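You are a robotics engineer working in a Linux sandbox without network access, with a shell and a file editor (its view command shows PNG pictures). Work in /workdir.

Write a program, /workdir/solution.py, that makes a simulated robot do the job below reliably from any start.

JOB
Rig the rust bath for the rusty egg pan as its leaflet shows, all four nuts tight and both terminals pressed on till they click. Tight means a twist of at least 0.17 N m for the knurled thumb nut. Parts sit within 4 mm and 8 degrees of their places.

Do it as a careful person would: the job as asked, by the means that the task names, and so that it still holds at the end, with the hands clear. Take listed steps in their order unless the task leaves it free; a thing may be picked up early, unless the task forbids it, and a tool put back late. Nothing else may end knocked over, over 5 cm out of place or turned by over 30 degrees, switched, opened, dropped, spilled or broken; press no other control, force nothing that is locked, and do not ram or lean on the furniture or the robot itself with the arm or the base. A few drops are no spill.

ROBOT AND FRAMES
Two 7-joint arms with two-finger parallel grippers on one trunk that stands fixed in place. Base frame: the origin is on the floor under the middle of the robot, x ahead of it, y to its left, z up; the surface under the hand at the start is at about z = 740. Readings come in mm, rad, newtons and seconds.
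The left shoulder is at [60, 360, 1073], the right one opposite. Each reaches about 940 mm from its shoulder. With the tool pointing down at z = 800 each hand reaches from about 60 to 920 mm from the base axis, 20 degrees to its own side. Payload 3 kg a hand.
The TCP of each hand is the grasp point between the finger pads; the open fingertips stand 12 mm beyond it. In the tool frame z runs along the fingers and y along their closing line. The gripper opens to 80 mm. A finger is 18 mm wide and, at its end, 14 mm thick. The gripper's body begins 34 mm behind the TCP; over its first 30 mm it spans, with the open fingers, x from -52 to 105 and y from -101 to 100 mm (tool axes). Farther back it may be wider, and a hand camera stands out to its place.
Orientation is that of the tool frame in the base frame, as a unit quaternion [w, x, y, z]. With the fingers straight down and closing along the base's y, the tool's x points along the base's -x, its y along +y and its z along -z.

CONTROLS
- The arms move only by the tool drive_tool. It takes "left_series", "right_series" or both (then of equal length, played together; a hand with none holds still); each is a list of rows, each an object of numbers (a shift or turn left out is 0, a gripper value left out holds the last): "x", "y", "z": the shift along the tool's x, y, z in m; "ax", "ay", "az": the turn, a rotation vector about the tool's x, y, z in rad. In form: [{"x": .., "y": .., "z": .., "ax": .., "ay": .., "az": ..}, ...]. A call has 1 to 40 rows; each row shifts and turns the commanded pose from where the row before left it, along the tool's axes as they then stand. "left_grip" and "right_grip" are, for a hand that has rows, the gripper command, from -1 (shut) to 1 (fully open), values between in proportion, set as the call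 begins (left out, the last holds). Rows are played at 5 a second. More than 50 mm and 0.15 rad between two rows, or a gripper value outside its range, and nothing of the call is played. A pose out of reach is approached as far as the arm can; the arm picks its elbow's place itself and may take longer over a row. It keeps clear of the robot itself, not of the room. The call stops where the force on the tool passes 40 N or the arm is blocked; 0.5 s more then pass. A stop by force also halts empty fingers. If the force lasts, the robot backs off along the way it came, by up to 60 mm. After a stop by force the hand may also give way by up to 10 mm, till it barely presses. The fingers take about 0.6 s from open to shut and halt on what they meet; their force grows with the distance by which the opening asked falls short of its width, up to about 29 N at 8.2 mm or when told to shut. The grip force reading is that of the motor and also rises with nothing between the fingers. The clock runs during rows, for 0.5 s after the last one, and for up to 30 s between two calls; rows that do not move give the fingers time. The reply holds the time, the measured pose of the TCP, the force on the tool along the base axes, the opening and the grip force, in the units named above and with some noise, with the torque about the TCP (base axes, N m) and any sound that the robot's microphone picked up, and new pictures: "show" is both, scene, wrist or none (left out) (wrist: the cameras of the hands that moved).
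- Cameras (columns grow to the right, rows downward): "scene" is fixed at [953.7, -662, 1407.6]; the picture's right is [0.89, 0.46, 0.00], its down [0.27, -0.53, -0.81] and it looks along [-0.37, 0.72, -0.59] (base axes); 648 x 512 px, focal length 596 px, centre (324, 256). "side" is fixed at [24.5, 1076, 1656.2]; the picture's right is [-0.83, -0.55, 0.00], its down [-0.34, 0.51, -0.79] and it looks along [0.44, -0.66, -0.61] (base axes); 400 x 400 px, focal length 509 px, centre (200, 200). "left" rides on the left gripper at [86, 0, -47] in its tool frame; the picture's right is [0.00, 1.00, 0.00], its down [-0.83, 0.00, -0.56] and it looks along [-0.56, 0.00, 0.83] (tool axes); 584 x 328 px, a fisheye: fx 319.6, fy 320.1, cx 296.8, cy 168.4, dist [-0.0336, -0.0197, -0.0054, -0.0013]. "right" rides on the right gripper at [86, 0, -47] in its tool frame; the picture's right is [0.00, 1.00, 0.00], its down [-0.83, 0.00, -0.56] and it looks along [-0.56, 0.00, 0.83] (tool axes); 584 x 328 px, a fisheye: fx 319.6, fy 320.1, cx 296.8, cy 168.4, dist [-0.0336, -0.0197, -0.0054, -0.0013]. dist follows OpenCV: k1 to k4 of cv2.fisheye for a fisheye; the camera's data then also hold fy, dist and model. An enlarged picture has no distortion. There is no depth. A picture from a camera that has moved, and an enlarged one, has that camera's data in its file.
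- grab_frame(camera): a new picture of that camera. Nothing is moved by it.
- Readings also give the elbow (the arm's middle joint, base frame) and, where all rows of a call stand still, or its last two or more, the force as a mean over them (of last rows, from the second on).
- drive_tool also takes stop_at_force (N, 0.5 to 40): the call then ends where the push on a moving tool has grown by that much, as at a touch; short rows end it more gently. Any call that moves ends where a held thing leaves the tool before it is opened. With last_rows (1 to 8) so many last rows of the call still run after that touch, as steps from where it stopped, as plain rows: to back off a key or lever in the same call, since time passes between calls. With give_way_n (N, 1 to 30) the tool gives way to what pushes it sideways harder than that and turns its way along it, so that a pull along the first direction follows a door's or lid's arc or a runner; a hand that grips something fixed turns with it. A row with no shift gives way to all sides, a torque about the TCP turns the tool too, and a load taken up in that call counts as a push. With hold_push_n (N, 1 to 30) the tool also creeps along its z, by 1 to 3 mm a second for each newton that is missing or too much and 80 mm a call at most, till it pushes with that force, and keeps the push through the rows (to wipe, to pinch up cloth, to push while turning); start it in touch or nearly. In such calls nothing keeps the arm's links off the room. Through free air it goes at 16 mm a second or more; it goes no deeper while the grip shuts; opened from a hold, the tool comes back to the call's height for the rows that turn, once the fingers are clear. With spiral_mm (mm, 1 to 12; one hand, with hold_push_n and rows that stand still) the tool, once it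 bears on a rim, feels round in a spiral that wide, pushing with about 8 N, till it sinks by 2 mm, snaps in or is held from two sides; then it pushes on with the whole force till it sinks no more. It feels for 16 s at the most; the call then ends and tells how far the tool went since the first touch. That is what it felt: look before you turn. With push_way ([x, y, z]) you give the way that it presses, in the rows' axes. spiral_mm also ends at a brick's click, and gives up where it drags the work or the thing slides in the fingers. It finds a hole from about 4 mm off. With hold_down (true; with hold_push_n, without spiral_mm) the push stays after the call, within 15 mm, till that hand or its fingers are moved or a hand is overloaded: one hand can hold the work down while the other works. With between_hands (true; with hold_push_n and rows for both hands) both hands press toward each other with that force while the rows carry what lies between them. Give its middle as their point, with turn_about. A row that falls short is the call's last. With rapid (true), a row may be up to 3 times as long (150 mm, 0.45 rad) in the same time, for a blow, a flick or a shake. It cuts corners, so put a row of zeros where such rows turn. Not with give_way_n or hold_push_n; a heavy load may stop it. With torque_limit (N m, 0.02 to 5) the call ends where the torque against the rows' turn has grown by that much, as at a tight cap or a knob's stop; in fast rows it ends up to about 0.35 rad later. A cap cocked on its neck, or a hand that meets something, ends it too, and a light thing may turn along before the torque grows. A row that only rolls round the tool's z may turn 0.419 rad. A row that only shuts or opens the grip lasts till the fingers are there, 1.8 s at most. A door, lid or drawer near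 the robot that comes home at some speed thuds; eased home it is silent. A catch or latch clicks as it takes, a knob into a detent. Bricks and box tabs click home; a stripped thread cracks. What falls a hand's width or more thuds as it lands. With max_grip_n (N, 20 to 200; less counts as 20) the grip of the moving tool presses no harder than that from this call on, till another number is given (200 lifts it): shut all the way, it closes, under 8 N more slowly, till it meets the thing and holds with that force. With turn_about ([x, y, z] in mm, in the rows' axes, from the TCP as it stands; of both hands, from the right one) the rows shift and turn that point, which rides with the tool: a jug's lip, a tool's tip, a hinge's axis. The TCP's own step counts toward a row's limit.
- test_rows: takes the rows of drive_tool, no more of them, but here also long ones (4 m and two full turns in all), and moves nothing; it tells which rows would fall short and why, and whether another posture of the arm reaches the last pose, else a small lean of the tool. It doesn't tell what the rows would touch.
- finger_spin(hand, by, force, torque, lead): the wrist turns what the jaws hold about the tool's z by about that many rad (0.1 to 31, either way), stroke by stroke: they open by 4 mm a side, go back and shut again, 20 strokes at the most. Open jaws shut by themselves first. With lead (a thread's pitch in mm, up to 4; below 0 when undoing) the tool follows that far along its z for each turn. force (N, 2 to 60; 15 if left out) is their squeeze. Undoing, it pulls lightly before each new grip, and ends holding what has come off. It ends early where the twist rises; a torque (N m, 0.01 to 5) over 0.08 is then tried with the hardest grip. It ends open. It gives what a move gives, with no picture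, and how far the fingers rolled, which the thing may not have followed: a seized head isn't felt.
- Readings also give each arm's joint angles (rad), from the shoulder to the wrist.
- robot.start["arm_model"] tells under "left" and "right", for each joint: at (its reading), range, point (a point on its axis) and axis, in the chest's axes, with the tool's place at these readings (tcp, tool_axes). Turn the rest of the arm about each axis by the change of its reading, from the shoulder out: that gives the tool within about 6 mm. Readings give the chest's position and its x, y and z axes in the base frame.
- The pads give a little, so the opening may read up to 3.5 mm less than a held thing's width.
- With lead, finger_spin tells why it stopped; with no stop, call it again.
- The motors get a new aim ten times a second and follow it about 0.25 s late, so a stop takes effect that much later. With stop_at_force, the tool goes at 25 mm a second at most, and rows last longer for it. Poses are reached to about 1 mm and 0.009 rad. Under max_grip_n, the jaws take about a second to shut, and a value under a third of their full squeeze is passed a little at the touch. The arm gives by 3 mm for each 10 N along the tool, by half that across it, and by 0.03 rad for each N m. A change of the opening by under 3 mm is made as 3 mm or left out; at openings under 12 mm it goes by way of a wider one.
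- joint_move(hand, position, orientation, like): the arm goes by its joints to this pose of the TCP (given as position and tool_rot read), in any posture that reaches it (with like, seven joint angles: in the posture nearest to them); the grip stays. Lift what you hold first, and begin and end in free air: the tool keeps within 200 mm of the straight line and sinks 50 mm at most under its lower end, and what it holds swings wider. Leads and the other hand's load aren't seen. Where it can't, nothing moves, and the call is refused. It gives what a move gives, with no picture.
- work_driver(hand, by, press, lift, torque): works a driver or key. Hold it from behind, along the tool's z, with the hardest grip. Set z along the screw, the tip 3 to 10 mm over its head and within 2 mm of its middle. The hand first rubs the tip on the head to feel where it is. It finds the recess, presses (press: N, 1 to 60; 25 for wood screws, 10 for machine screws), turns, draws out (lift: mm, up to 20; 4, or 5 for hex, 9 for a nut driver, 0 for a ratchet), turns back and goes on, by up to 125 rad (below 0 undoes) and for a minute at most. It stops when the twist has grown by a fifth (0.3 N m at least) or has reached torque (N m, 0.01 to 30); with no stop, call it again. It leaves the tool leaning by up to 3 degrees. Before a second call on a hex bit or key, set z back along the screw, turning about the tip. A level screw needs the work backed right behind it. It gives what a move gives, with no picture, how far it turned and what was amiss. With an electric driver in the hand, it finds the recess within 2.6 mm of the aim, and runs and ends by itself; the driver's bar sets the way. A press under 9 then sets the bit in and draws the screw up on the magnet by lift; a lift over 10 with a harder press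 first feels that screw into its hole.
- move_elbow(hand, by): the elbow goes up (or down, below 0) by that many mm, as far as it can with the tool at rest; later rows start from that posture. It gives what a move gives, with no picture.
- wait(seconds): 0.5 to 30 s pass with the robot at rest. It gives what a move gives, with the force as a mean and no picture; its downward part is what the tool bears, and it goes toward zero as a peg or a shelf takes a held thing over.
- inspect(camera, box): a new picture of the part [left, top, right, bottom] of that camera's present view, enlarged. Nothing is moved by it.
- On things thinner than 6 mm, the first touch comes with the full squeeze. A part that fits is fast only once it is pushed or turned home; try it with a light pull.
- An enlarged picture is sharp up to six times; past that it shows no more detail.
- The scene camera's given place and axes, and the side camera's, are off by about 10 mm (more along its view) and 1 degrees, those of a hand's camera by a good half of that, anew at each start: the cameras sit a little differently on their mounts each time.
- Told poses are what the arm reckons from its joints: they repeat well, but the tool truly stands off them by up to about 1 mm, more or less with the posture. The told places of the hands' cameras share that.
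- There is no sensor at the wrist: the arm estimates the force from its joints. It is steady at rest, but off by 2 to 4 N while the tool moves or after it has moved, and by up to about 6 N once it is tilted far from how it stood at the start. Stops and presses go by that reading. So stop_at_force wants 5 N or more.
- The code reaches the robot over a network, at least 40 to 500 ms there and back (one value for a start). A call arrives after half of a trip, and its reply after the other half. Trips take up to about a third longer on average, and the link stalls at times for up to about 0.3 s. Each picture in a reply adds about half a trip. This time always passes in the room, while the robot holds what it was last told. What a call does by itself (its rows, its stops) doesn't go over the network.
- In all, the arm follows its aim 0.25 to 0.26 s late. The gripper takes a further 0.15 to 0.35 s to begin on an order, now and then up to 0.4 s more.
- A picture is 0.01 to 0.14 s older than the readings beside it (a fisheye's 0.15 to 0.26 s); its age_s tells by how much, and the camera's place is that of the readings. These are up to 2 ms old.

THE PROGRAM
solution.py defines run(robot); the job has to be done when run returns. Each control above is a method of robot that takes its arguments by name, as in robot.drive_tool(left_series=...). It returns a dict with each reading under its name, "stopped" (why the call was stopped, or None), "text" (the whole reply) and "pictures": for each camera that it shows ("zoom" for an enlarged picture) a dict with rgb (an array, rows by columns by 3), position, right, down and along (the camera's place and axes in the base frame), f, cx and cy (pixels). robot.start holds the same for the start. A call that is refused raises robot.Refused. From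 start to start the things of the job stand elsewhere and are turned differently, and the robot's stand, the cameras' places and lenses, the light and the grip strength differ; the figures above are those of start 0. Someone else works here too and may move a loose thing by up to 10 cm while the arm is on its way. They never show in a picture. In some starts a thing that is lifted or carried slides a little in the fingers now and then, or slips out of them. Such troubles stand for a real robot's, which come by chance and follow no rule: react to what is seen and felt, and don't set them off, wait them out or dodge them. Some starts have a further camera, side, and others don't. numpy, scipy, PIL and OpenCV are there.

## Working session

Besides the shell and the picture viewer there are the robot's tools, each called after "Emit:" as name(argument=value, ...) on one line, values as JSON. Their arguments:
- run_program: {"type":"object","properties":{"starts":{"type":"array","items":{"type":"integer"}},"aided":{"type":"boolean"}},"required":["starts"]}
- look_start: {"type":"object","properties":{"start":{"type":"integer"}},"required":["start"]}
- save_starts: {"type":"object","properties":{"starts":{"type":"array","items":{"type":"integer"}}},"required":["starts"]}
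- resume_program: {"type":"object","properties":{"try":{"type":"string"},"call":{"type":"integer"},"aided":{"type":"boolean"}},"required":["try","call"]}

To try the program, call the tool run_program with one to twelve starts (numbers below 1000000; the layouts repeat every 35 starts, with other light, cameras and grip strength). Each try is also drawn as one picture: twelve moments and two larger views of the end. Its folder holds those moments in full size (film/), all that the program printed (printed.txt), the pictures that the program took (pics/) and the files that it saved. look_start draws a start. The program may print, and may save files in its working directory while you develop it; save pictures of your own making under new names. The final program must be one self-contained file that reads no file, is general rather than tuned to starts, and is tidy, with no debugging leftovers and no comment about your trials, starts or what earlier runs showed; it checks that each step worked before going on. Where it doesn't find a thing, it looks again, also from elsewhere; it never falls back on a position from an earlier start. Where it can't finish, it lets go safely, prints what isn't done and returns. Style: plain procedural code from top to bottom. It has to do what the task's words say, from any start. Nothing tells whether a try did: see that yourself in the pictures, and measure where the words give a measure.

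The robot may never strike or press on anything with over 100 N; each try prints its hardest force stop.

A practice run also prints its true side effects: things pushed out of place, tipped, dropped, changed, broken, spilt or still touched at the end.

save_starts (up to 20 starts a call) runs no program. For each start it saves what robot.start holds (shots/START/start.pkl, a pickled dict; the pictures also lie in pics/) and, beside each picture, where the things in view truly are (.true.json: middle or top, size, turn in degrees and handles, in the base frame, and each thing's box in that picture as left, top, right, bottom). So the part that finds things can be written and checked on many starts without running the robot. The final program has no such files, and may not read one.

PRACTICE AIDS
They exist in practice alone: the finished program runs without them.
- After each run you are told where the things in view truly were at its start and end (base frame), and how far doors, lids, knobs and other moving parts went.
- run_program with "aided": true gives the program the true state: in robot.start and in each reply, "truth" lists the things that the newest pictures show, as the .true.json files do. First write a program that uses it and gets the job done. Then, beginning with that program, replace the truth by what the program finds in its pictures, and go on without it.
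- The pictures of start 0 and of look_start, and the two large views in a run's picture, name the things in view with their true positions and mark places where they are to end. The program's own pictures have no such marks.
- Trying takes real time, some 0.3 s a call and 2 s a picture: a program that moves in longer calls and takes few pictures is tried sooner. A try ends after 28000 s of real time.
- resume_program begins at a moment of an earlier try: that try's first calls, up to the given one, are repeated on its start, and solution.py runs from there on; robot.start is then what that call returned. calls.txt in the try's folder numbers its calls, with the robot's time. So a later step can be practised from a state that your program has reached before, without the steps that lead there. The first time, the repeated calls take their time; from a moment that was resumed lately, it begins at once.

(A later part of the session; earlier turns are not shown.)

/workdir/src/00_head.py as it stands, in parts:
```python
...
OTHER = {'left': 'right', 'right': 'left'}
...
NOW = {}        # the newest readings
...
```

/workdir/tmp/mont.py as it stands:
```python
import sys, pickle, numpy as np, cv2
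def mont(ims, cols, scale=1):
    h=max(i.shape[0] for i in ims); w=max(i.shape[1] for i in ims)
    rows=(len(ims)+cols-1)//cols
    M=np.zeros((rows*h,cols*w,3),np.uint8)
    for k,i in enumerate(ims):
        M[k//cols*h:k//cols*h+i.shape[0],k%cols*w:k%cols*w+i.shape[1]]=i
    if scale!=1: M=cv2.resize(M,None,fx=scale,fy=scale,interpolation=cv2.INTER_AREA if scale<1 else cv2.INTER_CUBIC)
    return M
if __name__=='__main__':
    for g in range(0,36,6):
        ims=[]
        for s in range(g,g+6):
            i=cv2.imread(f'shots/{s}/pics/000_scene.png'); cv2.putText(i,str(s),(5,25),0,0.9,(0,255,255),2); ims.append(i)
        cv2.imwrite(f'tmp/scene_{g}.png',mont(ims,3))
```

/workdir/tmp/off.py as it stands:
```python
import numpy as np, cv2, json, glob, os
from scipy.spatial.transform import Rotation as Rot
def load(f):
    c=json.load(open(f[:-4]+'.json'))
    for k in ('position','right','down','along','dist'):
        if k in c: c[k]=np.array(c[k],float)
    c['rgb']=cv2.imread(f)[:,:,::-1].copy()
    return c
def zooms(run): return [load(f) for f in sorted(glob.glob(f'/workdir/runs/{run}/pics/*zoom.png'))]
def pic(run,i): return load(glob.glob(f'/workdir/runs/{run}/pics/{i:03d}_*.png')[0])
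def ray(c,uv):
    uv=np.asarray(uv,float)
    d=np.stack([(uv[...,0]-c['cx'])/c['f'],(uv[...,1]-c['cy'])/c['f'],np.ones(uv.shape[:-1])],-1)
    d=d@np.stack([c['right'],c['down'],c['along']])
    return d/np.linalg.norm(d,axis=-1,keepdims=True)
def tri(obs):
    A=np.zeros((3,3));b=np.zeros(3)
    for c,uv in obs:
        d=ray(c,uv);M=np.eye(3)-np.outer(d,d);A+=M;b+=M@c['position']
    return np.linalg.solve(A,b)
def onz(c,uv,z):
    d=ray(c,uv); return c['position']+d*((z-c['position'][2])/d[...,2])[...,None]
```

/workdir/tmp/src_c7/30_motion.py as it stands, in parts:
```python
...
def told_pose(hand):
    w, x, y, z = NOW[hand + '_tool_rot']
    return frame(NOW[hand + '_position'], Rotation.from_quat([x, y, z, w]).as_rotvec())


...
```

```bash
cd /workdir; cat tmp/v.sh tmp/tr.sh tmp/fx.py tmp/tx.py tmp/sv.py; for s in 50 54; do echo "=== $s"; grep -n "TROUBLE\|PLAN\|DRAG\|SLID\|search\|let go therm" runs/026_start$s/log.txt | cut -c1-220; done
```

```text
#!/bin/bash
# v.sh RUN from [to] [extra grep -v]
awk -F'[][]' -v a=$2 -v b=${3:-99999} '$2>=a && $2<=b || $2==""' /workdir/runs/$1*/log.txt | grep -v -E -e refined -e '===' -e "${4:-zzz}" | sed -E 's/ +/ /g; s/-0\. /0 /g; s/\. / /g; s/\.\]/]/g; s/\[ /[/g; s/ \]/]/g; s/drive_tool //' | cut -c1-${W:-130}
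#!/bin/bash
# tr.sh RUN [before] : context of each trouble
grep -v -E -e refined -e '===' -e 'move_elbow' /workdir/runs/$1*/log.txt | sed -E 's/ +/ /g; s/-0\. /0 /g; s/\. / /g; s/\.\]/]/g; s/\[ /[/g; s/ \]/]/g; s/drive_tool //' | grep -B${2:-5} -A${3:-0} -E 'TROUBLE|NO PLAN|Traceback' | cut -c1-${W:-190}
import sys,pickle,glob,numpy as np
np.set_printoptions(suppress=True,linewidth=200,precision=1)
d=sorted(glob.glob('/workdir/runs/'+sys.argv[1]+'*'))[-1]; L=pickle.load(open(d+'/log.pkl','rb')); h=sys.argv[4] if len(sys.argv)>4 else 'right'
st=pickle.load(open(d+'/state_pan.pkl','rb')); B=np.linalg.inv(st['BASE'][h])
for n,c,a,r in L:
    if int(sys.argv[2])<=n<=int(sys.argv[3]) and h+'_position' in r and c not in('inspect','test_rows'):
        p=B[:3,:3]@r[h+'_position']+B[:3,3]
        print(n,c[:6],*[f'{k.split("_")[0]}={v:.2g}' for k,v in a.items() if not isinstance(v,(str,list))],f"t{r['time_s']:.0f}",p,'F',np.array(r[h+'_ft_force']),'M',r[h+'_wrist_torque'],'w',r[h+'_gripper_width'],'g',r[h+'_finger_force'],(r.get('stopped') or '')[:50],r.get('heard') or '')
# tx.py RUN a b : positions and odd texts of calls
import pickle,sys,glob
d=sorted(glob.glob('/workdir/runs/'+sys.argv[1]+'*'))[-1]
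for n,c,a,r in pickle.load(open(d+'/log.pkl','rb')):
    if int(sys.argv[2])<=n<=int(sys.argv[3]) and c!='inspect':
        t=[l for l in (r.get('text') or '').split('\n') if not l.startswith(('time_s','left_','right_','chest','stops so')) and 'joints allow' not in l]
        h=sys.argv[4] if len(sys.argv)>4 else None
        print(n,c[:6],{k:round(v,2) if isinstance(v,float) else v for k,v in a.items()},*([r.get(h+k) for k in ('_position','_ft_force','_gripper_width')] if h else [r.get('left_position'),r.get('right_position')]),' | '.join(t).replace("the force on the tool changed by as much as was asked; the commanded pose now lies on the row's line, as far along as the tool got",'touch')[:230])
# sv.py run cols scale n1,n2,..|a-b  : pictures by my call number
exec(open('/workdir/tmp/lib.py').read())
S=shots(sys.argv[1]); a=sys.argv[4]
ns=[n for n in S if int(a.split('-')[0])<=n<=int(a.split('-')[1])] if '-' in a else [int(i) for i in a.split(',')]
out([show({'rgb':cv2.imread(S[n][0])[:,:,::-1]},n) for n in ns],int(sys.argv[2]),float(sys.argv[3])); print(ns)
=== 50
34:[98] TROUBLE the anode 1 slipped out of the fingers
76:[202] SLID bridge [0.4 0.1 0.4] [ 0.  -3.1 -0.1]
91:[256] search: thermometer cover=0.36 q=0.24 heart=[ -29.1 -266.1   11.5] axis=[-0.63  0.24 -0.74] from=[ -28. -266.    7.]
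92:[263] search: thermometer cover=0.46 q=0.24 heart=[ -10.4 -382.3   11.9] axis=[ 0.28  0.65 -0.7 ] from=[ -15. -384.   10.]
93:[271] search: thermometer cover=0.03 q=0.07 heart=[-74.1 377.4  10.1] axis=[ 0.15 -0.36 -0.92] from=[-81. 367.   6.]
94:[281] search: thermometer cover=0.48 q=0.70 heart=[ 214.7 -405.4   11.7] axis=[ 1.    0.01 -0.  ] from=[ 218. -405.   11.]
95:[283] PLAN thermometer right size 3.6 [ -13. -165.   12.] pick [ 178.2 -405.8   15.7] [-180.   -1.    0.] lean 0 0 0.9s
97:[287] TROUBLE the thermometer is no longer where it was
99:[297] search: thermometer cover=0.05 q=0.14 heart=[ 213.7 -404.5    7.3] axis=[-0. -0. -1.] from=[ 215. -405.   12.]
104:[331] search: thermometer cover=0.48 q=0.31 heart=[ -17.9 -382.7    9.9] axis=[ 0.19  0.37 -0.91] from=[ -15. -384.    9.]
105:[338] search: thermometer cover=0.36 q=0.25 heart=[ -28.  -264.6   11.3] axis=[-0.49  0.46 -0.74] from=[ -26. -266.    9.]
106:[346] search: thermometer cover=0.04 q=0.07 heart=[-89.4 372.7  12.3] axis=[ 0.54 -0.76 -0.37] from=[-80. 368.   6.]
107:[353] search: thermometer cover=0.01 q=0.12 heart=[-82.7 348.9  27.7] axis=[0.92 0.14 0.37] from=[-82. 357.  75.]
108:[360] search: thermometer cover=0.03 q=0.09 heart=[-47.6 380.7  13.2] axis=[ 0.07 -0.75 -0.66] from=[-47. 368.  53.]
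113:[394] search: thermometer cover=0.33 q=0.26 heart=[ -27.6 -266.7   12. ] axis=[-0.65  0.23 -0.72] from=[ -28. -266.    7.]
114:[401] search: thermometer cover=0.53 q=0.28 heart=[ -17.4 -384.4   11.6] axis=[-0.63  0.28 -0.72] from=[ -16. -385.    9.]
115:[408] search: thermometer cover=0.41 q=0.61 heart=[ 195.8 -345.    11.9] axis=[0.98 0.17 0.  ] from=[ 197. -345.    9.]
116:[408] NO PLAN thermometer False
117:[410] PLAN thermometer right size 13 [   7. -182.   12.] pick [ 196.9 -351.4   26.1] [-105.7 -125.8  -18. ] lean 19 11 4.5s
122:[423] let go thermometer [   7.  -182.    12.5] [ 104.    37.7 -104. ] lean 11 w 12.2 F [-0.4, 0.5, 5.3]
124:[432] search: thermometer cover=0.49 q=0.69 heart=[ -51.2 -229.1   11.8] axis=[-0.77 -0.64  0.  ] from=[ -50. -230.   13.]
125:[435] PLAN thermometer right size 24 [ 141. -334.    5.] pick [ -54.  -231.5   18.3] [-154.8  -56.4  -41.5] lean 30 60 1.2s
128:[439] TROUBLE the right hand was stopped on its way
130:[449] search: thermometer cover=0.50 q=0.71 heart=[ -50.9 -228.9   12.2] axis=[-0.77 -0.64 -0.  ] from=[ -51. -229.   12.]
131:[451] PLAN thermometer right size 24 [ 141. -334.    5.] pick [ -53.8 -231.3   18.7] [-51.8 142.1  13.9] lean 30 60 1.1s
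134:[455] TROUBLE the right hand was stopped on its way
136:[464] search: thermometer cover=0.49 q=0.61 heart=[ -51.1 -229.2   12.4] axis=[-0.77 -0.64  0.  ] from=[ -51. -229.   12.]
137:[467] PLAN thermometer right size 24 [ 141. -334.    5.] pick [ -54.  -231.6   18.9] [-154.8  -56.4  -41.5] lean 30 60 1.2s
140:[471] TROUBLE the right hand was stopped on its way
142:[481] search: thermometer cover=0.44 q=0.71 heart=[ -51.5 -229.3   10.9] axis=[-0.77 -0.64  0.  ] from=[ -51. -229.   12.]
143:[484] PLAN thermometer right size 24 [ 141. -334.    5.] pick [ -54.4 -231.7   17.4] [-154.9  -56.1  -41.5] lean 30 60 1.1s
146:[488] TROUBLE the right hand was stopped on its way
=== 54
85:[241] search: thermometer cover=0.47 q=0.80 heart=[  85.5 -216.4   11.4] axis=[ 0.01 -1.   -0.  ] from=[  86. -220.   11.]
86:[243] PLAN thermometer right size 3.6 [ -13. -165.   12.] pick [  85.1 -183.9   21.4] [ 128.1 -126.5   -0. ] lean 0 0 1.1s
90:[256] let go thermometer [ -12.4 -165.2   11.5] [ 46.6 -81.1  46.8] lean 0 w 2.6 F [-0.5, -1.7, 4.3]
92:[265] search: thermometer cover=0.57 q=0.74 heart=[ -50.  -229.8   11.1] axis=[-0.5  -0.86 -0.  ] from=[ -50. -230.   11.]
93:[267] PLAN thermometer right size 24 [ 141. -334.    4.] pick [ -51.9 -233.1   17.6] [-76.2 132.3  20.4] lean 30 60 1.3s
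97:[275] TROUBLE the right arm does not get to where it is wanted
101:[282] let go thermometer [ -12.6 -164.2   11.8] [ 46.6 -81.1  46.8] lean 30 w 22.6 F [0.1, -0.8, -0.4]
103:[293] search: thermometer cover=0.53 q=0.72 heart=[ -50.6 -229.    12. ] axis=[-0.5  -0.86 -0.  ] from=[ -50. -229.   12.]
105:[304] TROUBLE the right arm does not get to where it is wanted
108:[315] search: thermometer cover=0.54 q=0.62 heart=[ -50.3 -229.3   11.6] axis=[-0.51 -0.86 -0.  ] from=[ -51. -229.   12.]
110:[348] TROUBLE the right arm does not get to where it is wanted
113:[357] search: thermometer cover=0.58 q=0.72 heart=[ -50.2 -228.8   11.2] axis=[-0.5  -0.86  0.  ] from=[ -50. -229.   12.]
115:[388] TROUBLE the right arm does not get to where it is wanted
```

```bash
cd /workdir && W=200 tmp/v.sh 026_start54 265 400 | head -50; python3 tmp/tx.py 026_start54 266 312 right | cut -c1-330
```

```text
[265] search: thermometer cover=0.57 q=0.74 heart=[-50 -229.8 11.1] axis=[-0.5 -0.86 0] from=[-50 -230 11]
[267] PLAN thermometer right size 24 [141 -334 4] pick [-51.9 -233.1 17.6] [-76.2 132.3 20.4] lean 30 60 1.3s
[270] grasp: thermometer q=0.88 [-12.7 -163.9 11.3] [46.7 -80.9 46.7] d=[0 1.5 0.2] [0 0 0.1]
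[274] regauge: thermometer q=1.00 [-12.6 -164.3 56] [46.6 -80.7 46.5] d=[0.1 0.1 -0.4] [0 0.2 0]
[275] > right hand out of reach, approached as far as the arm can: row 8 (row 8: joint 5, 6 at its end (1 is at the shoulder); short by 15.0 mm and 0.105 rad)
[275] TROUBLE the right arm does not get to where it is wanted
[276] > right hand out of reach, approached as far as the arm can: row 1 (row 1: joint 5, 6 at its end (1 is at the shoulder); short by 11.0 mm and 0.0 rad)
[279] regauge: thermometer q=1.00 [-12.5 -163.7 20.5] [46.6 -81.1 46.8] d=[0.2 0 -0.3] [0 0.1 0]
[282] > stopped in row 4 (right hand): touch
[282] let go thermometer [-12.6 -164.2 11.8] [46.6 -81.1 46.8] lean 30 w 22.6 F [0.1, -0.8, -0.4]
[284] --- advance thermometer t 422.2
[293] search: thermometer cover=0.53 q=0.72 heart=[-50.6 -229 12] axis=[-0.5 -0.86 0] from=[-50 -229 12]
[304] > right hand out of reach, approached as far as the arm can: row 2 (row 2: joint 5, 6 at its end (1 is at the shoulder); short by 45.0 mm and 0.087 rad)
[304] TROUBLE the right arm does not get to where it is wanted
[306] > right hand out of reach, approached as far as the arm can: row 1 (row 1: joint 5, 6 at its end (1 is at the shoulder); short by 6.0 mm and 0.017 rad)
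[306] --- advance thermometer t 440.2
[315] search: thermometer cover=0.54 q=0.62 heart=[-50.3 -229.3 11.6] axis=[-0.51 -0.86 0] from=[-51 -229 12]
[348] > right hand out of reach, approached as far as the arm can: row 2 (row 2: joint 5, 6 at its end (1 is at the shoulder); short by 45.0 mm and 0.105 rad)
[348] TROUBLE the right arm does not get to where it is wanted
[350] > right hand out of reach, approached as far as the arm can: row 1 (row 1: joint 5, 6 at its end (1 is at the shoulder); short by 6.0 mm and 0.017 rad)
[350] --- advance thermometer t 463.5
[357] search: thermometer cover=0.58 q=0.72 heart=[-50.2 -228.8 11.2] axis=[-0.5 -0.86 0] from=[-50 -229 12]
[388] > right hand out of reach, approached as far as the arm can: row 1 (row 1: joint 5, 6 at its end (1 is at the shoulder); short by 11.0 mm and 0.035 rad)
[388] TROUBLE the right arm does not get to where it is wanted
[390] > right hand out of reach, approached as far as the arm can: row 1 (row 1: joint 5, 6 at its end (1 is at the shoulder); short by 8.0 mm and 0.017 rad)
[391] > right hand out of reach, approached as far as the arm can: row 1 (row 1: joint 5, 6 at its end (1 is at the shoulder); short by 33.0 mm and 0.07 rad)
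[391] end; cpu 100.0 t 488.9
266 test_r {} None None None every row is in reach
267 test_r {} None None None every row is in reach
268 drive_ {'right_grip': -0.18} [307.5, -177.7, 878.6] [0.6, -2.1, -0.9] 32.8 
269 drive_ {} [307.8, -178.1, 804.5] [0.1, 0.6, 1.3] 32.8 
271 drive_ {'stop_at_force': 10} [308.0, -176.7, 769.3] [0.1, -2.4, 0.1] 32.8 
272 drive_ {'right_grip': -1.0} [308.0, -176.7, 769.3] [0.1, -2.4, 0.1] 22.6 
273 drive_ {} [307.9, -176.6, 813.9] [1.3, -1.0, 0.1] 22.6 
275 drive_ {} [347.1, -196.6, 932.0] [0.3, -1.1, 0.9] 22.6 right hand out of reach, approached as far as the arm can: row 8 (row 8: joint 5, 6 at its end (1 is at the shoulder); short by 15.0 mm and 0.105 rad)
276 drive_ {} [347.4, -196.2, 934.1] [-0.4, -1.1, 0.6] 22.6 right hand out of reach, approached as far as the arm can: row 1 (row 1: joint 5, 6 at its end (1 is at the shoulder); short by 11.0 mm and 0.0 rad)
277 drive_ {} [306.9, -176.2, 883.8] [0.3, -1.6, -0.7] 22.6 
278 drive_ {} [308.1, -175.7, 778.0] [1.6, -1.0, -0.9] 22.6 
280 drive_ {} [308.1, -175.9, 777.8] [1.8, -1.1, -0.8] 22.6 
281 drive_ {'stop_at_force': 7} [307.9, -175.8, 773.1] [-1.1, -0.7, 0.1] 22.6 
282 drive_ {'stop_at_force': 7} [308.0, -176.2, 769.3] [0.1, -0.8, -0.4] 22.6 stopped in row 4 (right hand): touch
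283 drive_ {'right_grip': -0.25} [308.0, -176.1, 769.4] [0.5, -0.5, -0.4] 29.4 
284 drive_ {} [307.9, -176.0, 829.8] [1.1, 0.2, 0.7] 29.4 
285 test_r {} None None None every row is in reach
286 drive_ {'right_grip': 1.0} [293.0, -186.6, 873.8] [0.6, -1.3, 0.6] 79.8 
288 test_r {} None None None right hand would fall short: row 3, 4, 5 (row 3: joint 6, 7 at its end (1 is at the shoulder); short by 4.0 mm and 0.14 rad; another posture of the arm reaches the last pose)
289 test_r {} None None None right hand would fall short: row 7, 8 (row 7: joint 6, 7 at its end (1 is at the shoulder); short by 3.0 mm and 0.314 rad; another posture of the arm reaches the last pose)
290 test_r {} None None None every row is in reach
291 drive_ {'right_grip': 1.0} [298.0, -157.2, 872.6] [-0.4, -1.5, -0.7] 79.8 
293 move_e {'hand': 'right', 'by': 300} [298.0, -157.2, 872.6] [-0.4, -1.5, -0.7] 79.8 right hand out of reach, approached as far as the arm can: row 1
294 test_r {} None None None right hand would fall short: row 1 (row 1: joint 1, 6 at its end (1 is at the shoulder); short by 8.0 mm and 0.017 rad; another posture of the arm reaches the last pose)
295 test_r {} None None None every row is in reach
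296 test_r {} None None None right hand would fall short: row 1, 2, 3, 4, 5, 6, 7, 8, 9, 10 (row 1: joint 1, 6 at its end (1 is at the shoulder); short by 26.0 mm and 0.017 rad; another posture of the arm reaches the last pose)
297 test_r {} None None None right hand would fall short: row 1, 8 (row 1: joint 1, 6 at its end (1 is at the shoulder); short by 26.0 mm and 0.017 rad; another posture of the arm reaches the last pose)
298 test_r {} None None None every row is in reach
299 test_r {} None None None right hand would fall short: row 1, 12, 13, 14, 15, 16, 17 (row 1: joint 1, 6 at its end (1 is at the shoulder); short by 14.0 mm and 0.017 rad; another posture of the arm reaches the last pose)
300 test_r {} None None None every row is in reach
301 test_r {} None None None every row is in reach
302 test_r {} None None None every row is in reach
303 test_r {} None None None right hand would fall short: row 7 (row 7: joint 1, 6 at its end (1 is at the shoulder); short by 47.0 mm and 0.0 rad; another posture of the arm reaches the last pose)
304 drive_ {} [308.7, -194.3, 891.9] [-0.4, -1.8, 0.1] 79.8 right hand out of reach, approached as far as the arm can: row 2 (row 2: joint 5, 6 at its end (1 is at the shoulder); short by 45.0 mm and 0.087 rad)
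305 drive_ {'right_grip': 1.0} [308.5, -194.0, 892.0] [-0.6, -1.6, 0.5] 79.8 
306 drive_ {} [309.3, -192.9, 900.4] [-0.5, -1.9, 0.5] 79.8 right hand out of reach, approached as far as the arm can: row 1 (row 1: joint 5, 6 at its end (1 is at the shoulder); short by 6.0 mm and 0.017 rad)
307 test_r {} None None None every row is in reach
308 drive_ {'right_grip': 1.0} [292.7, -188.0, 873.4] [0.3, -1.3, 1.4] 79.8 
310 test_r {} None None None right hand would fall short: row 3, 4, 5 (row 3: joint 6, 7 at its end (1 is at the shoulder); short by 4.0 mm and 0.14 rad; another posture of the arm reaches the last pose)
311 test_r {} None None None right hand would fall short: row 7, 8 (row 7: joint 6, 7 at its end (1 is at the shoulder); short by 3.0 mm and 0.314 rad; another posture of the arm reaches the last pose)
312 test_r {} None None None every row is in reach
```

```bash
cd /workdir && python3 tmp/fx.py 026_start50 433 442; python3 tmp/sv.py 026_start50 3 0.6 425-440
```

```text
436 drive_ right=-0.18 t719 [ -54.2 -231.1  125.1] F [-0.8  0.5  1.7] M [-0.2, -0.02, -0.19] w 32.8 g 0.1  
437 drive_ t720 [ -53.9 -231.3   54.2] F [-2.   0.2 -0.2] M [-0.1, -0.32, -0.1] w 32.8 g 0.0  
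439 drive_ stop=10 t722 [ -53.2 -231.6   49.3] F [-1.3  2.   0.8] M [-0.25, -0.11, -0.2] w 32.8 g 0.1  
440 drive_ right=-0.03 t723 [ -53.2 -231.6   49.3] F [-1.1  2.   0.8] M [-0.26, -0.09, -0.21] w 38.9 g 0.0  
441 drive_ t724 [ -53.6 -231.3   89.2] F [-1.3 -1.2  3.7] M [-0.23, -0.03, -0.06] w 38.9 g 0.0  
[428, 431, 438]
```

```bash
cd /workdir && python3 tmp/tx.py 026_start50 433 442 right | cut -c1-400; cat > tmp/jx.py <<'EOF'
# jx.py RUN a b [hand]: joints & elbow
import pickle,sys,glob,numpy as np
np.set_printoptions(suppress=True,linewidth=200,precision=2)
d=sorted(glob.glob('/workdir/runs/'+sys.argv[1]+'*'))[-1]; h=sys.argv[4] if len(sys.argv)>4 else 'right'
for n,c,a,r in pickle.load(open(d+'/log.pkl','rb')):
    if int(sys.argv[2])<=n<=int(sys.argv[3]) and h+'_position' in r and c not in('inspect','test_rows'):
        print(n,c[:6],np.round(r[h+'_position']),np.array(r[h+'_joint angles']),np.round(r[h+'_elbow']))
EOF
python3 tmp/jx.py 026_start54 225 306; python3 - <<'EOF'
import pickle,numpy as np
s=pickle.load(open('/workdir/shots/0/start.pkl','rb'))
m=s['arm_model']['right']
for k in m: print(k,np.round(m[k],2).tolist())
EOF
```

```text
433 test_r {} None None None right hand would fall short: row 8 (row 8: joint 6 at its end (1 is at the shoulder); short by 32.0 mm and 0.0 rad; another posture of the arm reaches the last pose)
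434 test_r {} None None None every row is in reach
435 test_r {} None None None every row is in reach
436 drive_ {'right_grip': -0.18} [405.5, -75.9, 876.9] [-0.8, 0.5, 1.7] 32.8 
437 drive_ {} [405.8, -76.1, 806.0] [-2.0, 0.2, -0.2] 32.8 
439 drive_ {'stop_at_force': 10} [406.5, -76.4, 801.1] [-1.3, 2.0, 0.8] 32.8 right hand out of reach, approached as far as the arm can: row 2 (row 2: joint 6 at its end (1 is at the shoulder); short by 6.0 mm and 0.0 rad)
440 drive_ {'right_grip': -0.03} [406.5, -76.4, 801.1] [-1.1, 2.0, 0.8] 38.9 
441 drive_ {} [406.1, -76.1, 841.0] [-1.3, -1.2, 3.7] 38.9 
442 test_r {} None None None every row is in reach
227 drive_ [ 520.  -53. 1046.] [ 0.65  0.26  0.09  1.78 -0.43  1.51 -0.71] [ 184. -257. 1357.]
230 drive_ [ 519. -203. 1046.] [ 0.5  -0.    0.    2.14 -0.5   1.33 -0.86] [ 132. -320. 1389.]
233 drive_ [ 269. -202. 1046.] [ 0.75 -0.62  0.14  2.7  -0.28  1.49 -0.64] [ -33. -430. 1378.]
236 drive_ [ 435. -184.  873.] [ 0.56  0.   -0.12  2.68  0.01  0.46 -0.61] [ 135. -325. 1389.]
239 drive_ [ 465. -173.  874.] [ 0.48  0.07 -0.05  2.58  0.01  0.49 -2.37] [ 156. -314. 1382.]
241 move_e [ 465. -173.  874.] [ 0.48  0.07 -0.05  2.58  0.01  0.49 -2.37] [ 156. -314. 1382.]
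244 drive_ [ 445. -129.  867.] [ 0.6   0.1  -0.06  2.57  0.    0.47 -1.04] [ 156. -300. 1379.]
245 drive_ [ 445. -129.  809.] [ 0.65  0.27 -0.09  2.56  0.07  0.31 -1.09] [ 195. -267. 1355.]
247 drive_ [ 444. -130.  774.] [ 0.61  0.38 -0.05  2.54  0.1   0.23 -1.11] [ 221. -253. 1336.]
248 drive_ [ 444. -130.  774.] [ 0.61  0.38 -0.05  2.54  0.1   0.23 -1.11] [ 221. -253. 1336.]
249 drive_ [ 444. -130.  819.] [ 0.63  0.24 -0.07  2.57  0.06  0.34 -1.09] [ 188. -275. 1361.]
251 drive_ [ 326. -148.  877.] [ 0.66 -0.2   0.01  2.91 -0.    0.44 -0.36] [  74. -348. 1399.]
252 drive_ [ 326. -148.  782.] [ 0.66  0.2   0.    2.87 -0.05  0.08 -0.33] [ 173. -272. 1366.]
254 drive_ [ 326. -148.  782.] [ 0.66  0.2   0.01  2.88 -0.05  0.06 -0.33] [ 174. -271. 1366.]
255 drive_ [ 326. -147.  778.] [ 0.66  0.22  0.    2.87 -0.05  0.05 -0.33] [ 177. -269. 1364.]
256 drive_ [ 326. -147.  773.] [ 0.67  0.24 -0.01  2.86 -0.05  0.04 -0.33] [ 182. -264. 1361.]
257 drive_ [ 326. -147.  773.] [ 0.66  0.24  0.    2.86 -0.05  0.03 -0.33] [ 182. -265. 1360.]
258 drive_ [ 326. -147.  832.] [ 0.63 -0.02  0.04  2.91 -0.01  0.26 -0.36] [ 120. -312. 1390.]
260 drive_ [ 300. -193.  873.] [-0.04 -0.44  0.87  3.02  0.71  0.52 -0.9 ] [ -23. -294. 1382.]
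263 drive_ [ 293. -161.  872.] [-0.27 -0.59  1.24  2.94  0.99  0.68  0.75] [ -66. -245. 1351.]
265 move_e [ 294. -161.  873.] [ 0.29 -0.31  0.53  3.    0.37  0.44  1.16] [  20. -329. 1396.]
268 drive_ [ 308. -178.  879.] [ 0.01 -0.43  0.88  3.03  1.94  0.41 -1.98] [ -24. -297. 1382.]
269 drive_ [ 308. -178.  804.] [-0.42  0.16  0.99  2.81  2.68  0.25 -3.18] [ 176. -336. 1377.]
271 drive_ [ 308. -177.  769.] [-0.11  0.3   0.62  2.76  2.77  0.33 -3.36] [ 221. -329. 1355.]
272 drive_ [ 308. -177.  769.] [-0.11  0.3   0.62  2.76  2.77  0.33 -3.36] [ 221. -329. 1355.]
273 drive_ [ 308. -177.  814.] [-0.13  0.05  0.79  2.84  2.53  0.28 -2.9 ] [ 142. -312. 1385.]
275 drive_ [ 347. -197.  932.] [ 1.99 -0.37 -1.47  2.47  2.84 -0.57 -3.34] [ 179. -424. 1371.]
276 drive_ [ 347. -196.  934.] [ 1.98 -0.37 -1.46  2.47  2.84 -0.58 -3.34] [ 178. -425. 1371.]
277 drive_ [ 307. -176.  884.] [ 1.52 -0.32 -0.92  2.82  2.68 -0.04 -3.16] [ 123. -415. 1389.]
278 drive_ [ 308. -176.  778.] [ 1.76  0.33 -0.96  2.87  2.48  0.57 -2.61] [  98. -203. 1357.]
280 drive_ [ 308. -176.  778.] [ 1.76  0.33 -0.96  2.87  2.48  0.57 -2.61] [  98. -203. 1357.]
281 drive_ [ 308. -176.  773.] [ 1.75  0.36 -0.94  2.86  2.49  0.59 -2.6 ] [  97. -195. 1352.]
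282 drive_ [ 308. -176.  769.] [ 1.74  0.38 -0.93  2.86  2.5   0.61 -2.6 ] [  97. -189. 1348.]
283 drive_ [ 308. -176.  769.] [ 1.75  0.38 -0.93  2.86  2.5   0.61 -2.6 ] [  97. -189. 1349.]
284 drive_ [ 308. -176.  830.] [ 1.8  -0.06 -1.14  2.85  2.51  0.23 -2.88] [ 129. -328. 1391.]
286 drive_ [ 293. -187.  874.] [ 2.66 -0.31 -1.85  2.56  2.56 -0.57 -2.53] [ 203. -345. 1367.]
291 drive_ [ 298. -157.  873.] [ 2.88 -0.31 -2.02  2.49  2.61 -0.57 -0.8 ] [ 205. -322. 1363.]
293 move_e [ 298. -157.  873.] [ 2.88 -0.31 -2.02  2.49  2.61 -0.57 -0.8 ] [ 205. -322. 1363.]
304 drive_ [ 309. -194.  892.] [ 2.74 -0.17 -2.06  2.5   2.86 -0.57 -1.28] [ 172. -329. 1378.]
305 drive_ [ 308. -194.  892.] [ 2.74 -0.17 -2.06  2.5   2.86 -0.57 -1.27] [ 172. -328. 1378.]
306 drive_ [ 309. -193.  900.] [ 2.62 -0.14 -1.94  2.51  2.88 -0.57 -1.29] [ 163. -331. 1382.]
at [0.14, 0.18, 0.08, 1.91, -0.02, 1.05, 0.23]
range [[-2.86, 2.86], [-1.73, 1.73], [-2.86, 2.86], [0.1, 3.04], [-2.86, 2.86], [-0.58, 3.12], [-3.65, 2.08]]
point [[60.0, -360.0, 0.0], [60.0, -360.0, 0.0], [116.0, -352.0, 310.9], [195.1, -333.8, 296.2], [559.6, -249.2, 176.8], [559.6, -249.2, 176.8], [645.4, -229.0, 69.8]]
axis [[0.0, 0.0, 1.0], [-0.14, 0.99, 0.0], [0.18, 0.03, 0.98], [-0.22, 0.98, 0.01], [0.84, 0.2, -0.5], [-0.23, 0.97, 0.0], [0.0, 0.0, -1.0]]Traceback (most recent call last):
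  File "<stdin>", line 4, in <module>
    return _wrapfunc(a, 'round', decimals=decimals, out=out)
    return _wrapit(obj, method, *args, **kwds)
    result = getattr(arr, method)(*args, **kwds)
numpy._core._exceptions._UFuncOutputCastingError: Cannot cast ufunc 'multiply' output from dtype('float64') to dtype('bool') with casting rule 'same_kind'
```

```bash
cd /workdir && cat > tmp/post.py <<'EOF'
exec(open('/workdir/tmp/lib.py').read())
rows=[]
for d in sorted(glob.glob('/workdir/runs/02[3-9]_*')):
    if not os.path.exists(d+'/log.pkl'): continue
    last={}
    for n,c,a,r in pickle.load(open(d+'/log.pkl','rb')):
        if c not in('drive_tool','move_elbow'): continue
        for h in OTHER:
            if h+'_position' not in r: continue
            NOW.update(r); T=told_pose(h)
            bad=(h+' hand out of reach') in (r['text'] or '') and c=='drive_tool'
            if h in last and norm(last[h]-T)<8 and not bad: continue
            last[h]=T; rows.append((os.path.basename(d),n,h,T,np.array(r[h+'_joint angles']),np.array(r[h+'_elbow']),bad))
pickle.dump(rows,open('/workdir/tmp/post.pkl','wb'))
print(len(rows)); Q=np.array([r[4] for r in rows])
print(np.percentile(Q,[0,0.1,1,5,50,95,99,99.9,100],axis=0))
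for r in rows:
    if r[6] or abs(r[4][4])>1.9: print(r[0][1:],r[1],r[2][0],np.round(r[3][:3,3]),np.round(r[3][:3,2],1),r[4],'BAD' if r[6] else '')
EOF
python3 tmp/post.py | cut -c1-150 | head -120
```

```text
7800
[[-2.64 -1.74 -2.49  0.11 -2.88 -0.58 -3.66]
 [-2.57 -1.53 -2.21  0.44 -2.74 -0.57 -3.64]
 [-2.36 -1.21 -1.2   0.73 -1.61 -0.25 -3.03]
 [-1.69 -0.76 -0.44  1.22 -0.72  0.28 -2.37]
 [ 0.18  0.27  0.23  2.16 -0.02  0.83 -0.56]
 [ 0.82  0.89  2.04  2.75  0.96  1.56  1.1 ]
 [ 1.71  1.2   2.41  2.93  1.74  2.01  1.79]
 [ 2.63  1.46  2.54  3.03  2.84  2.25  2.06]
 [ 2.88  1.73  2.62  3.03  2.88  2.32  2.09]]
23_start0 11 r [ 588.   96. 1036.] [-0.5  0.  -0.9] [0.51 1.02 0.31 0.57 0.08 1.96 0.74] BAD
23_start0 628 r [ 692. -224.  846.] [ 0.9 -0.5 -0.2] [ 0.48  0.65 -0.06  2.05 -2.07  1.13 -0.37] 
23_start0 634 r [ 692. -225.  899.] [ 0.9 -0.5 -0.2] [ 0.48  0.52 -0.07  2.11 -2.05  1.1  -0.44] 
23_start30 11 r [ 572.  128. 1042.] [-0.5 -0.  -0.9] [0.61 1.1  0.23 0.4  0.12 2.   0.78] BAD
23_start30 521 r [507.  46. 771.] [ 0.3  0.4 -0.9] [-1.65 -0.83  2.46  2.04  1.95  0.43 -1.7 ] 
23_start30 564 r [550. -12. 892.] [ 0.6  0.2 -0.8] [-1.01 -1.67  1.71  2.25  2.04  0.89 -3.64] 
23_start30 565 r [550. -11. 852.] [ 0.6  0.2 -0.8] [-1.02 -1.7   1.78  2.21  2.12  0.84 -3.64] 
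23_start30 566 r [550. -10. 805.] [ 0.6  0.2 -0.8] [-1.04 -1.73  1.87  2.16  2.19  0.77 -3.64] 
23_start30 568 r [550. -10. 801.] [ 0.6  0.2 -0.8] [-1.04 -1.74  1.88  2.15  2.2   0.77 -3.64] BAD
23_start30 570 r [550. -10. 840.] [ 0.6  0.1 -0.8] [-1.04 -1.66  1.82  2.19  2.09  0.79 -3.64] 
24_start35 11 r [ 589.   95. 1033.] [-0.5 -0.  -0.9] [0.53 1.06 0.28 0.51 0.09 1.99 0.73] BAD
24_start35 314 r [ 693. -227.  868.] [ 0.8 -0.3 -0.5] [ 0.74  0.56 -0.5   2.03 -2.1   0.45 -0.41] 
24_start35 316 r [ 694. -228.  834.] [ 0.8 -0.3 -0.5] [ 0.72  0.64 -0.47  2.   -2.12  0.47 -0.34] 
24_start35 318 r [ 694. -228.  879.] [ 0.8 -0.3 -0.5] [ 0.74  0.54 -0.5   2.04 -2.06  0.45 -0.45] 
24_start35 401 r [ 693. -231.  869.] [ 0.8  0.2 -0.5] [-0.96  1.04  1.12  2.11 -2.77  0.63 -1.22] 
24_start35 403 r [ 694. -230.  834.] [ 0.8  0.2 -0.5] [-0.93  1.11  1.07  2.08 -2.85  0.66 -1.2 ] 
24_start35 405 r [ 693. -230.  879.] [ 0.8  0.2 -0.5] [-0.97  1.02  1.14  2.12 -2.74  0.63 -1.23] 
24_start35 406 r [ 506. -128.  778.] [ 0.4  0.3 -0.9] [-1.08  1.45  1.17  2.42 -2.22  0.84  0.87] 
24_start35 412 r [ 506. -128.  829.] [ 0.4  0.3 -0.9] [-1.12  1.37  1.28  2.47 -2.08  0.84  0.86] 
24_start35 536 r [ 694. -231.  869.] [ 0.8  0.3 -0.5] [-1.12  1.4   1.24  2.07 -2.74  0.53 -1.72] 
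24_start35 538 r [ 694. -232.  834.] [ 0.8  0.3 -0.5] [-1.11  1.47  1.2   2.04 -2.83  0.53 -1.71] 
24_start35 540 r [ 694. -231.  878.] [ 0.8  0.3 -0.5] [-1.13  1.38  1.25  2.08 -2.72  0.53 -1.73] 
24_start35 541 r [ 507. -127.  777.] [ 0.3  0.4 -0.9] [-1.1   1.46  1.14  2.37 -2.    0.69  0.36] 
24_start40 486 r [454. -81. 804.] [ 0.6  0.5 -0.6] [-1.01  1.32  1.13  2.54 -2.81  0.73 -1.64] 
24_start40 488 r [455. -81. 771.] [ 0.6  0.5 -0.7] [-1.18  1.72  1.03  2.52 -2.85  0.83 -2.05] 
24_start40 490 r [454. -81. 816.] [ 0.6  0.5 -0.6] [-1.13  1.53  1.14  2.58 -2.76  0.81 -1.91] 
24_start43 298 r [ 605. -313.  933.] [ 0.7  0.6 -0.3] [-1.53  1.53  1.24  2.21 -2.63  0.   -1.42] 
24_start43 299 r [ 631. -325.  935.] [ 0.8  0.6 -0.1] [-1.49  1.73  1.29  2.04 -2.88 -0.12 -1.81] BAD
24_start43 300 r [ 631. -326.  975.] [ 0.8  0.6 -0.1] [-1.51  1.66  1.31  2.11 -2.62 -0.09 -2.  ] 
24_start43 699 r [ 638. -337.  922.] [ 0.8 -0.5 -0.3] [ 1.35  0.69 -1.19  2.29 -2.14  0.45  0.37] 
24_start43 700 r [ 644. -327.  849.] [ 0.9 -0.5 -0.2] [ 1.33  1.02 -1.06  2.22 -2.04  0.54  0.19] 
24_start43 706 r [ 644. -327.  901.] [ 0.9 -0.5 -0.2] [ 1.4   0.92 -1.18  2.27 -2.08  0.5   0.12] 
24_start43 716 r [ 644. -335.  875.] [ 0.7  0.7 -0.3] [-0.01  0.42 -0.15  2.27  2.    1.04 -2.68] 
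24_start43 718 r [ 643. -335.  840.] [ 0.7  0.7 -0.3] [ 0.01  0.51 -0.18  2.24  2.04  1.09 -2.73] 
24_start43 720 r [ 643. -335.  885.] [ 0.7  0.7 -0.3] [ 0.02  0.39 -0.18  2.29  1.99  1.04 -2.66] 
24_start43 739 r [ 457. -229.  770.] [ 0.2  0.4 -0.9] [ 0.27  0.37  0.1   2.51  1.94  0.26 -2.58] 
24_start65 11 r [ 572.  129. 1042.] [-0.5 -0.  -0.9] [0.61 1.04 0.2  0.52 0.15 1.95 0.77] BAD
24_start65 467 l [ 697. -129.  946.] [ 0.  0. -1.] [ 0.64  1.19  0.04  0.5  -0.04  1.46 -0.21] BAD
24_start65 468 l [ 695. -128.  966.] [ 0. -0. -1.] [ 0.65  1.17  0.03  0.48 -0.03  1.49 -0.22] BAD
24_start65 476 l [ 698. -129.  945.] [ 0. -0. -1.] [ 0.65  1.22  0.02  0.45 -0.02  1.47 -0.23] BAD
24_start65 512 l [ 696. -129.  946.] [ 0. -0. -1.] [ 0.66  1.23 -0.    0.42  0.    1.49 -0.57] BAD
24_start65 513 l [ 695. -128.  967.] [ 0. -0. -1.] [ 0.66  1.19 -0.    0.45  0.    1.51 -0.57] BAD
24_start65 553 l [ 692. -110.  967.] [-0.  0. -1.] [ 0.64  1.36 -0.01  0.11  0.01  1.67 -0.3 ] BAD
24_start65 562 l [ 696. -130.  944.] [ 0.  0. -1.] [ 0.66  1.2  -0.    0.49 -0.    1.46 -0.22] BAD
24_start65 565 l [ 695. -130.  955.] [-0.  0. -1.] [ 0.66  1.18 -0.    0.49 -0.    1.48 -0.22] BAD
24_start65 600 l [ 694. -131.  958.] [ 0. -0. -1.] [ 0.66  1.2   0.01  0.44 -0.01  1.5  -0.22] BAD
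24_start65 601 l [ 692. -129.  977.] [ 0. -0. -1.] [ 0.65  1.19  0.02  0.41 -0.02  1.53 -0.22] BAD
25_start35 11 r [ 588.   97. 1034.] [-0.5 -0.  -0.9] [0.53 1.09 0.29 0.46 0.09 2.01 0.74] BAD
25_start36 278 r [407. -76. 883.] [ 0.2  0.6 -0.8] [ 0.8   0.04 -0.09  2.62  2.06  0.36  0.4 ] 
25_start36 279 r [408. -77. 809.] [ 0.2  0.6 -0.8] [ 0.9   0.28 -0.23  2.55  2.26  0.51  0.18] 
25_start36 281 r [407. -77. 774.] [ 0.2  0.6 -0.8] [ 0.89  0.39 -0.23  2.52  2.34  0.58  0.1 ] 
25_start36 283 r [406. -78. 819.] [ 0.2  0.6 -0.8] [ 0.9   0.24 -0.22  2.56  2.25  0.48  0.19] 
25_start36 790 r [ 397.   45. 1125.] [-0.1 -0.1 -1. ] [ 2.28  0.87 -1.83  1.91  0.8   1.62 -0.36] BAD
25_start37 516 r [ 421. -183.  872.] [ 0.5  0.2 -0.9] [-1.11  0.19  1.36  2.67 -2.2   0.15  2.05] 
25_start37 517 r [ 421. -183.  804.] [ 0.5  0.2 -0.9] [-0.98  0.67  1.14  2.68 -2.32  0.56  1.88] 
25_start37 519 r [ 420. -182.  768.] [ 0.5  0.1 -0.9] [-1.02  0.94  1.09  2.67 -2.41  0.76  1.76] 
25_start37 521 r [ 419. -183.  813.] [ 0.5  0.1 -0.9] [-1.13  0.82  1.25  2.72 -2.26  0.69  1.71] 
25_start42 643 l [ 595. -184.  873.] [0.9 0.5 0. ] [ 0.84  1.24  0.41  1.08 -1.91  1.77 -0.9 ] 
25_start42 645 l [ 595. -184.  838.] [0.9 0.5 0. ] [ 0.87  1.33  0.39  0.99 -1.91  1.76 -0.89] 
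25_start42 647 l [ 596. -184.  884.] [0.9 0.5 0. ] [ 0.83  1.22  0.43  1.1  -1.92  1.78 -0.9 ] 
25_start44 519 r [ 365. -238.  805.] [ 0.3  0.  -0.9] [-1.05 -0.69  1.97  2.82  2.1   0.39 -1.09] 
25_start44 521 r [ 365. -238.  770.] [ 0.3  0.  -0.9] [-1.13 -0.84  2.11  2.77  2.24  0.49 -1.12] 
25_start44 523 r [ 365. -238.  815.] [ 0.3  0.  -0.9] [-1.02 -0.64  1.93  2.83  2.06  0.35 -1.07] 
25_start45 483 r [ 422. -228.  793.] [ 0.3 -0.  -0.9] [-0.64  0.38  0.79  2.65 -1.97  0.34  2.06] 
25_start45 485 r [ 422. -229.  758.] [ 0.3 -0.  -0.9] [-0.75  0.6   0.87  2.62 -2.09  0.52  2.06] 
25_start45 487 r [ 422. -229.  802.] [ 0.3 -0.  -0.9] [-0.89  0.45  1.02  2.68 -1.92  0.43  1.95] 
25_start65 11 r [ 572.  128. 1042.] [-0.5 -0.  -0.9] [0.61 1.07 0.21 0.46 0.14 1.98 0.77] BAD
25_start65 265 l [576.   8. 979.] [ 0.  0. -1.] [-0.52  1.29  1.64  1.81 -1.33  1.56  1.31] BAD
26_start47 435 r [462. -23. 783.] [ 0.2  0.5 -0.9] [ 0.53  0.51  0.24  2.23  1.91  0.14 -2.39] 
26_start47 539 r [ 372. -111.  794.] [ 0.5  0.  -0.9] [-0.76 -1.12  2.08  2.63  2.01  0.43 -0.38] 
26_start47 541 r [ 372. -111.  758.] [ 0.5  0.  -0.9] [-0.8  -1.21  2.16  2.57  2.14  0.46 -0.42] 
26_start47 543 r [ 372. -112.  804.] [ 0.5  0.  -0.9] [-0.74 -1.1   2.05  2.65  1.98  0.43 -0.38] 
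26_start48 280 r [ 458. -229.  772.] [ 0.3  0.4 -0.9] [ 0.32  0.35  0.01  2.53  2.    0.36 -2.67] 
26_start48 636 r [ 456. -225.  803.] [ 0.3 -0.  -0.9] [ 0.1   0.29  0.06  2.53 -1.91  0.08  2.06] 
26_start48 638 r [ 457. -226.  768.] [ 0.3 -0.  -0.9] [-0.39  0.46  0.53  2.5  -2.03  0.28  2.07] 
26_start50 439 r [406. -76. 801.] [ 0.4  0.3 -0.9] [ 0.71  0.43 -0.04  2.76 -0.06 -0.57 -3.1 ] BAD
26_start50 455 r [407. -76. 803.] [ 0.4  0.3 -0.9] [ 0.77  0.43 -0.1   2.76 -0.07 -0.57  0.07] BAD
26_start50 471 r [407. -77. 801.] [ 0.4  0.3 -0.9] [ 0.69  0.43 -0.01  2.77 -0.01 -0.58 -3.14] BAD
26_start50 488 r [407. -77. 797.] [ 0.4  0.3 -0.9] [ 0.74  0.45 -0.07  2.76 -0.07 -0.58 -3.09] BAD
26_start52 286 r [ 506. -248.  804.] [ 0.4  0.3 -0.9] [ 0.1   0.34  0.21  2.42  2.18  0.17 -2.57] 
26_start52 288 r [ 506. -248.  769.] [ 0.4  0.3 -0.9] [ 0.17  0.44  0.12  2.37  2.32  0.21 -2.72] 
26_start52 290 r [ 506. -248.  814.] [ 0.4  0.3 -0.9] [ 0.11  0.31  0.21  2.43  2.14  0.15 -2.51] 
26_start52 550 r [420. -68. 766.] [ 0.4  0.1 -0.9] [-0.23  0.62  0.77  2.43 -2.01  0.51  2.06] 
26_start52 569 r [418. -68. 792.] [ 0.5  0.1 -0.9] [-0.46  0.67  1.01  2.51 -2.1   0.67  2.07] 
26_start52 571 r [418. -68. 757.] [ 0.5  0.1 -0.9] [-0.46  0.83  0.98  2.48 -2.21  0.78  2.07] 
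26_start52 573 r [418. -69. 802.] [ 0.5  0.1 -0.9] [-0.64  0.83  1.17  2.54 -2.1   0.82  1.94] 
26_start53 317 r [ 410. -178.  804.] [ 0.2  0.4 -0.9] [ 1.35  0.29 -0.79  2.67  2.08  0.47 -2.44] 
26_start53 319 r [ 411. -178.  769.] [ 0.2  0.4 -0.9] [ 1.31  0.45 -0.74  2.63  2.18  0.58 -2.5 ] 
26_start53 321 r [ 410. -177.  814.] [ 0.2  0.4 -0.9] [ 1.35  0.24 -0.78  2.68  2.05  0.43 -2.42] 
26_start53 621 r [ 411. -182.  769.] [ 0.2  0.3 -0.9] [ 0.6   0.36 -0.01  2.54  2.    0.18 -2.44] 
26_start54 268 r [ 308. -178.  879.] [ 0.2  0.4 -0.9] [ 0.01 -0.43  0.88  3.03  1.94  0.41 -1.98] 
26_start54 269 r [ 308. -178.  804.] [ 0.3  0.4 -0.9] [-0.42  0.16  0.99  2.81  2.68  0.25 -3.18] 
26_start54 271 r [ 308. -177.  769.] [ 0.3  0.4 -0.9] [-0.11  0.3   0.62  2.76  2.77  0.33 -3.36] 
26_start54 273 r [ 308. -177.  814.] [ 0.3  0.4 -0.9] [-0.13  0.05  0.79  2.84  2.53  0.28 -2.9 ] 
26_start54 275 r [ 347. -197.  932.] [ 0.   0.3 -1. ] [ 1.99 -0.37 -1.47  2.47  2.84 -0.57 -3.34] BAD
26_start54 276 r [ 347. -196.  934.] [ 0.   0.3 -1. ] [ 1.98 -0.37 -1.46  2.47  2.84 -0.58 -3.34] BAD
26_start54 277 r [ 307. -176.  884.] [ 0.3  0.4 -0.9] [ 1.52 -0.32 -0.92  2.82  2.68 -0.04 -3.16] 
26_start54 278 r [ 308. -176.  778.] [ 0.3  0.4 -0.9] [ 1.76  0.33 -0.96  2.87  2.48  0.57 -2.61] 
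26_start54 282 r [ 308. -176.  769.] [ 0.3  0.4 -0.9] [ 1.74  0.38 -0.93  2.86  2.5   0.61 -2.6 ] 
26_start54 284 r [ 308. -176.  830.] [ 0.3  0.4 -0.9] [ 1.8  -0.06 -1.14  2.85  2.51  0.23 -2.88] 
26_start54 286 r [ 293. -187.  874.] [-0. -0. -1.] [ 2.66 -0.31 -1.85  2.56  2.56 -0.57 -2.53] 
26_start54 291 r [ 298. -157.  873.] [ 0.  0. -1.] [ 2.88 -0.31 -2.02  2.49  2.61 -0.57 -0.8 ] 
26_start54 304 r [ 309. -194.  892.] [ 0.  0. -1.] [ 2.74 -0.17 -2.06  2.5   2.86 -0.57 -1.28] BAD
26_start54 306 r [ 309. -193.  900.] [ 0.  0. -1.] [ 2.62 -0.14 -1.94  2.51  2.88 -0.57 -1.29] BAD
26_start54 308 r [ 293. -188.  873.] [ 0.  0. -1.] [ 2.62 -0.32 -1.8   2.58  2.53 -0.57 -2.5 ] 
26_start54 313 r [ 297. -158.  873.] [ 0.  0. -1.] [ 2.88 -0.3  -2.03  2.49  2.62 -0.56 -0.81] 
26_start54 348 r [ 308. -194.  895.] [ 0.  0. -1.] [ 2.67 -0.16 -1.99  2.51  2.86 -0.57 -1.27] BAD
26_start54 350 r [ 309. -193.  902.] [ 0.  0. -1.] [ 2.54 -0.14 -1.86  2.51  2.88 -0.57 -1.29] BAD
26_start54 352 r [ 305. -195.  873.] [ 0.  0. -1.] [ 2.63 -0.32 -1.88  2.55  2.56 -0.57 -3.28] 
26_start54 355 r [ 314. -184.  875.] [-0.1  0.2 -1. ] [ 2.38 -0.53 -1.8   2.48  2.69 -0.57 -1.17] 
```

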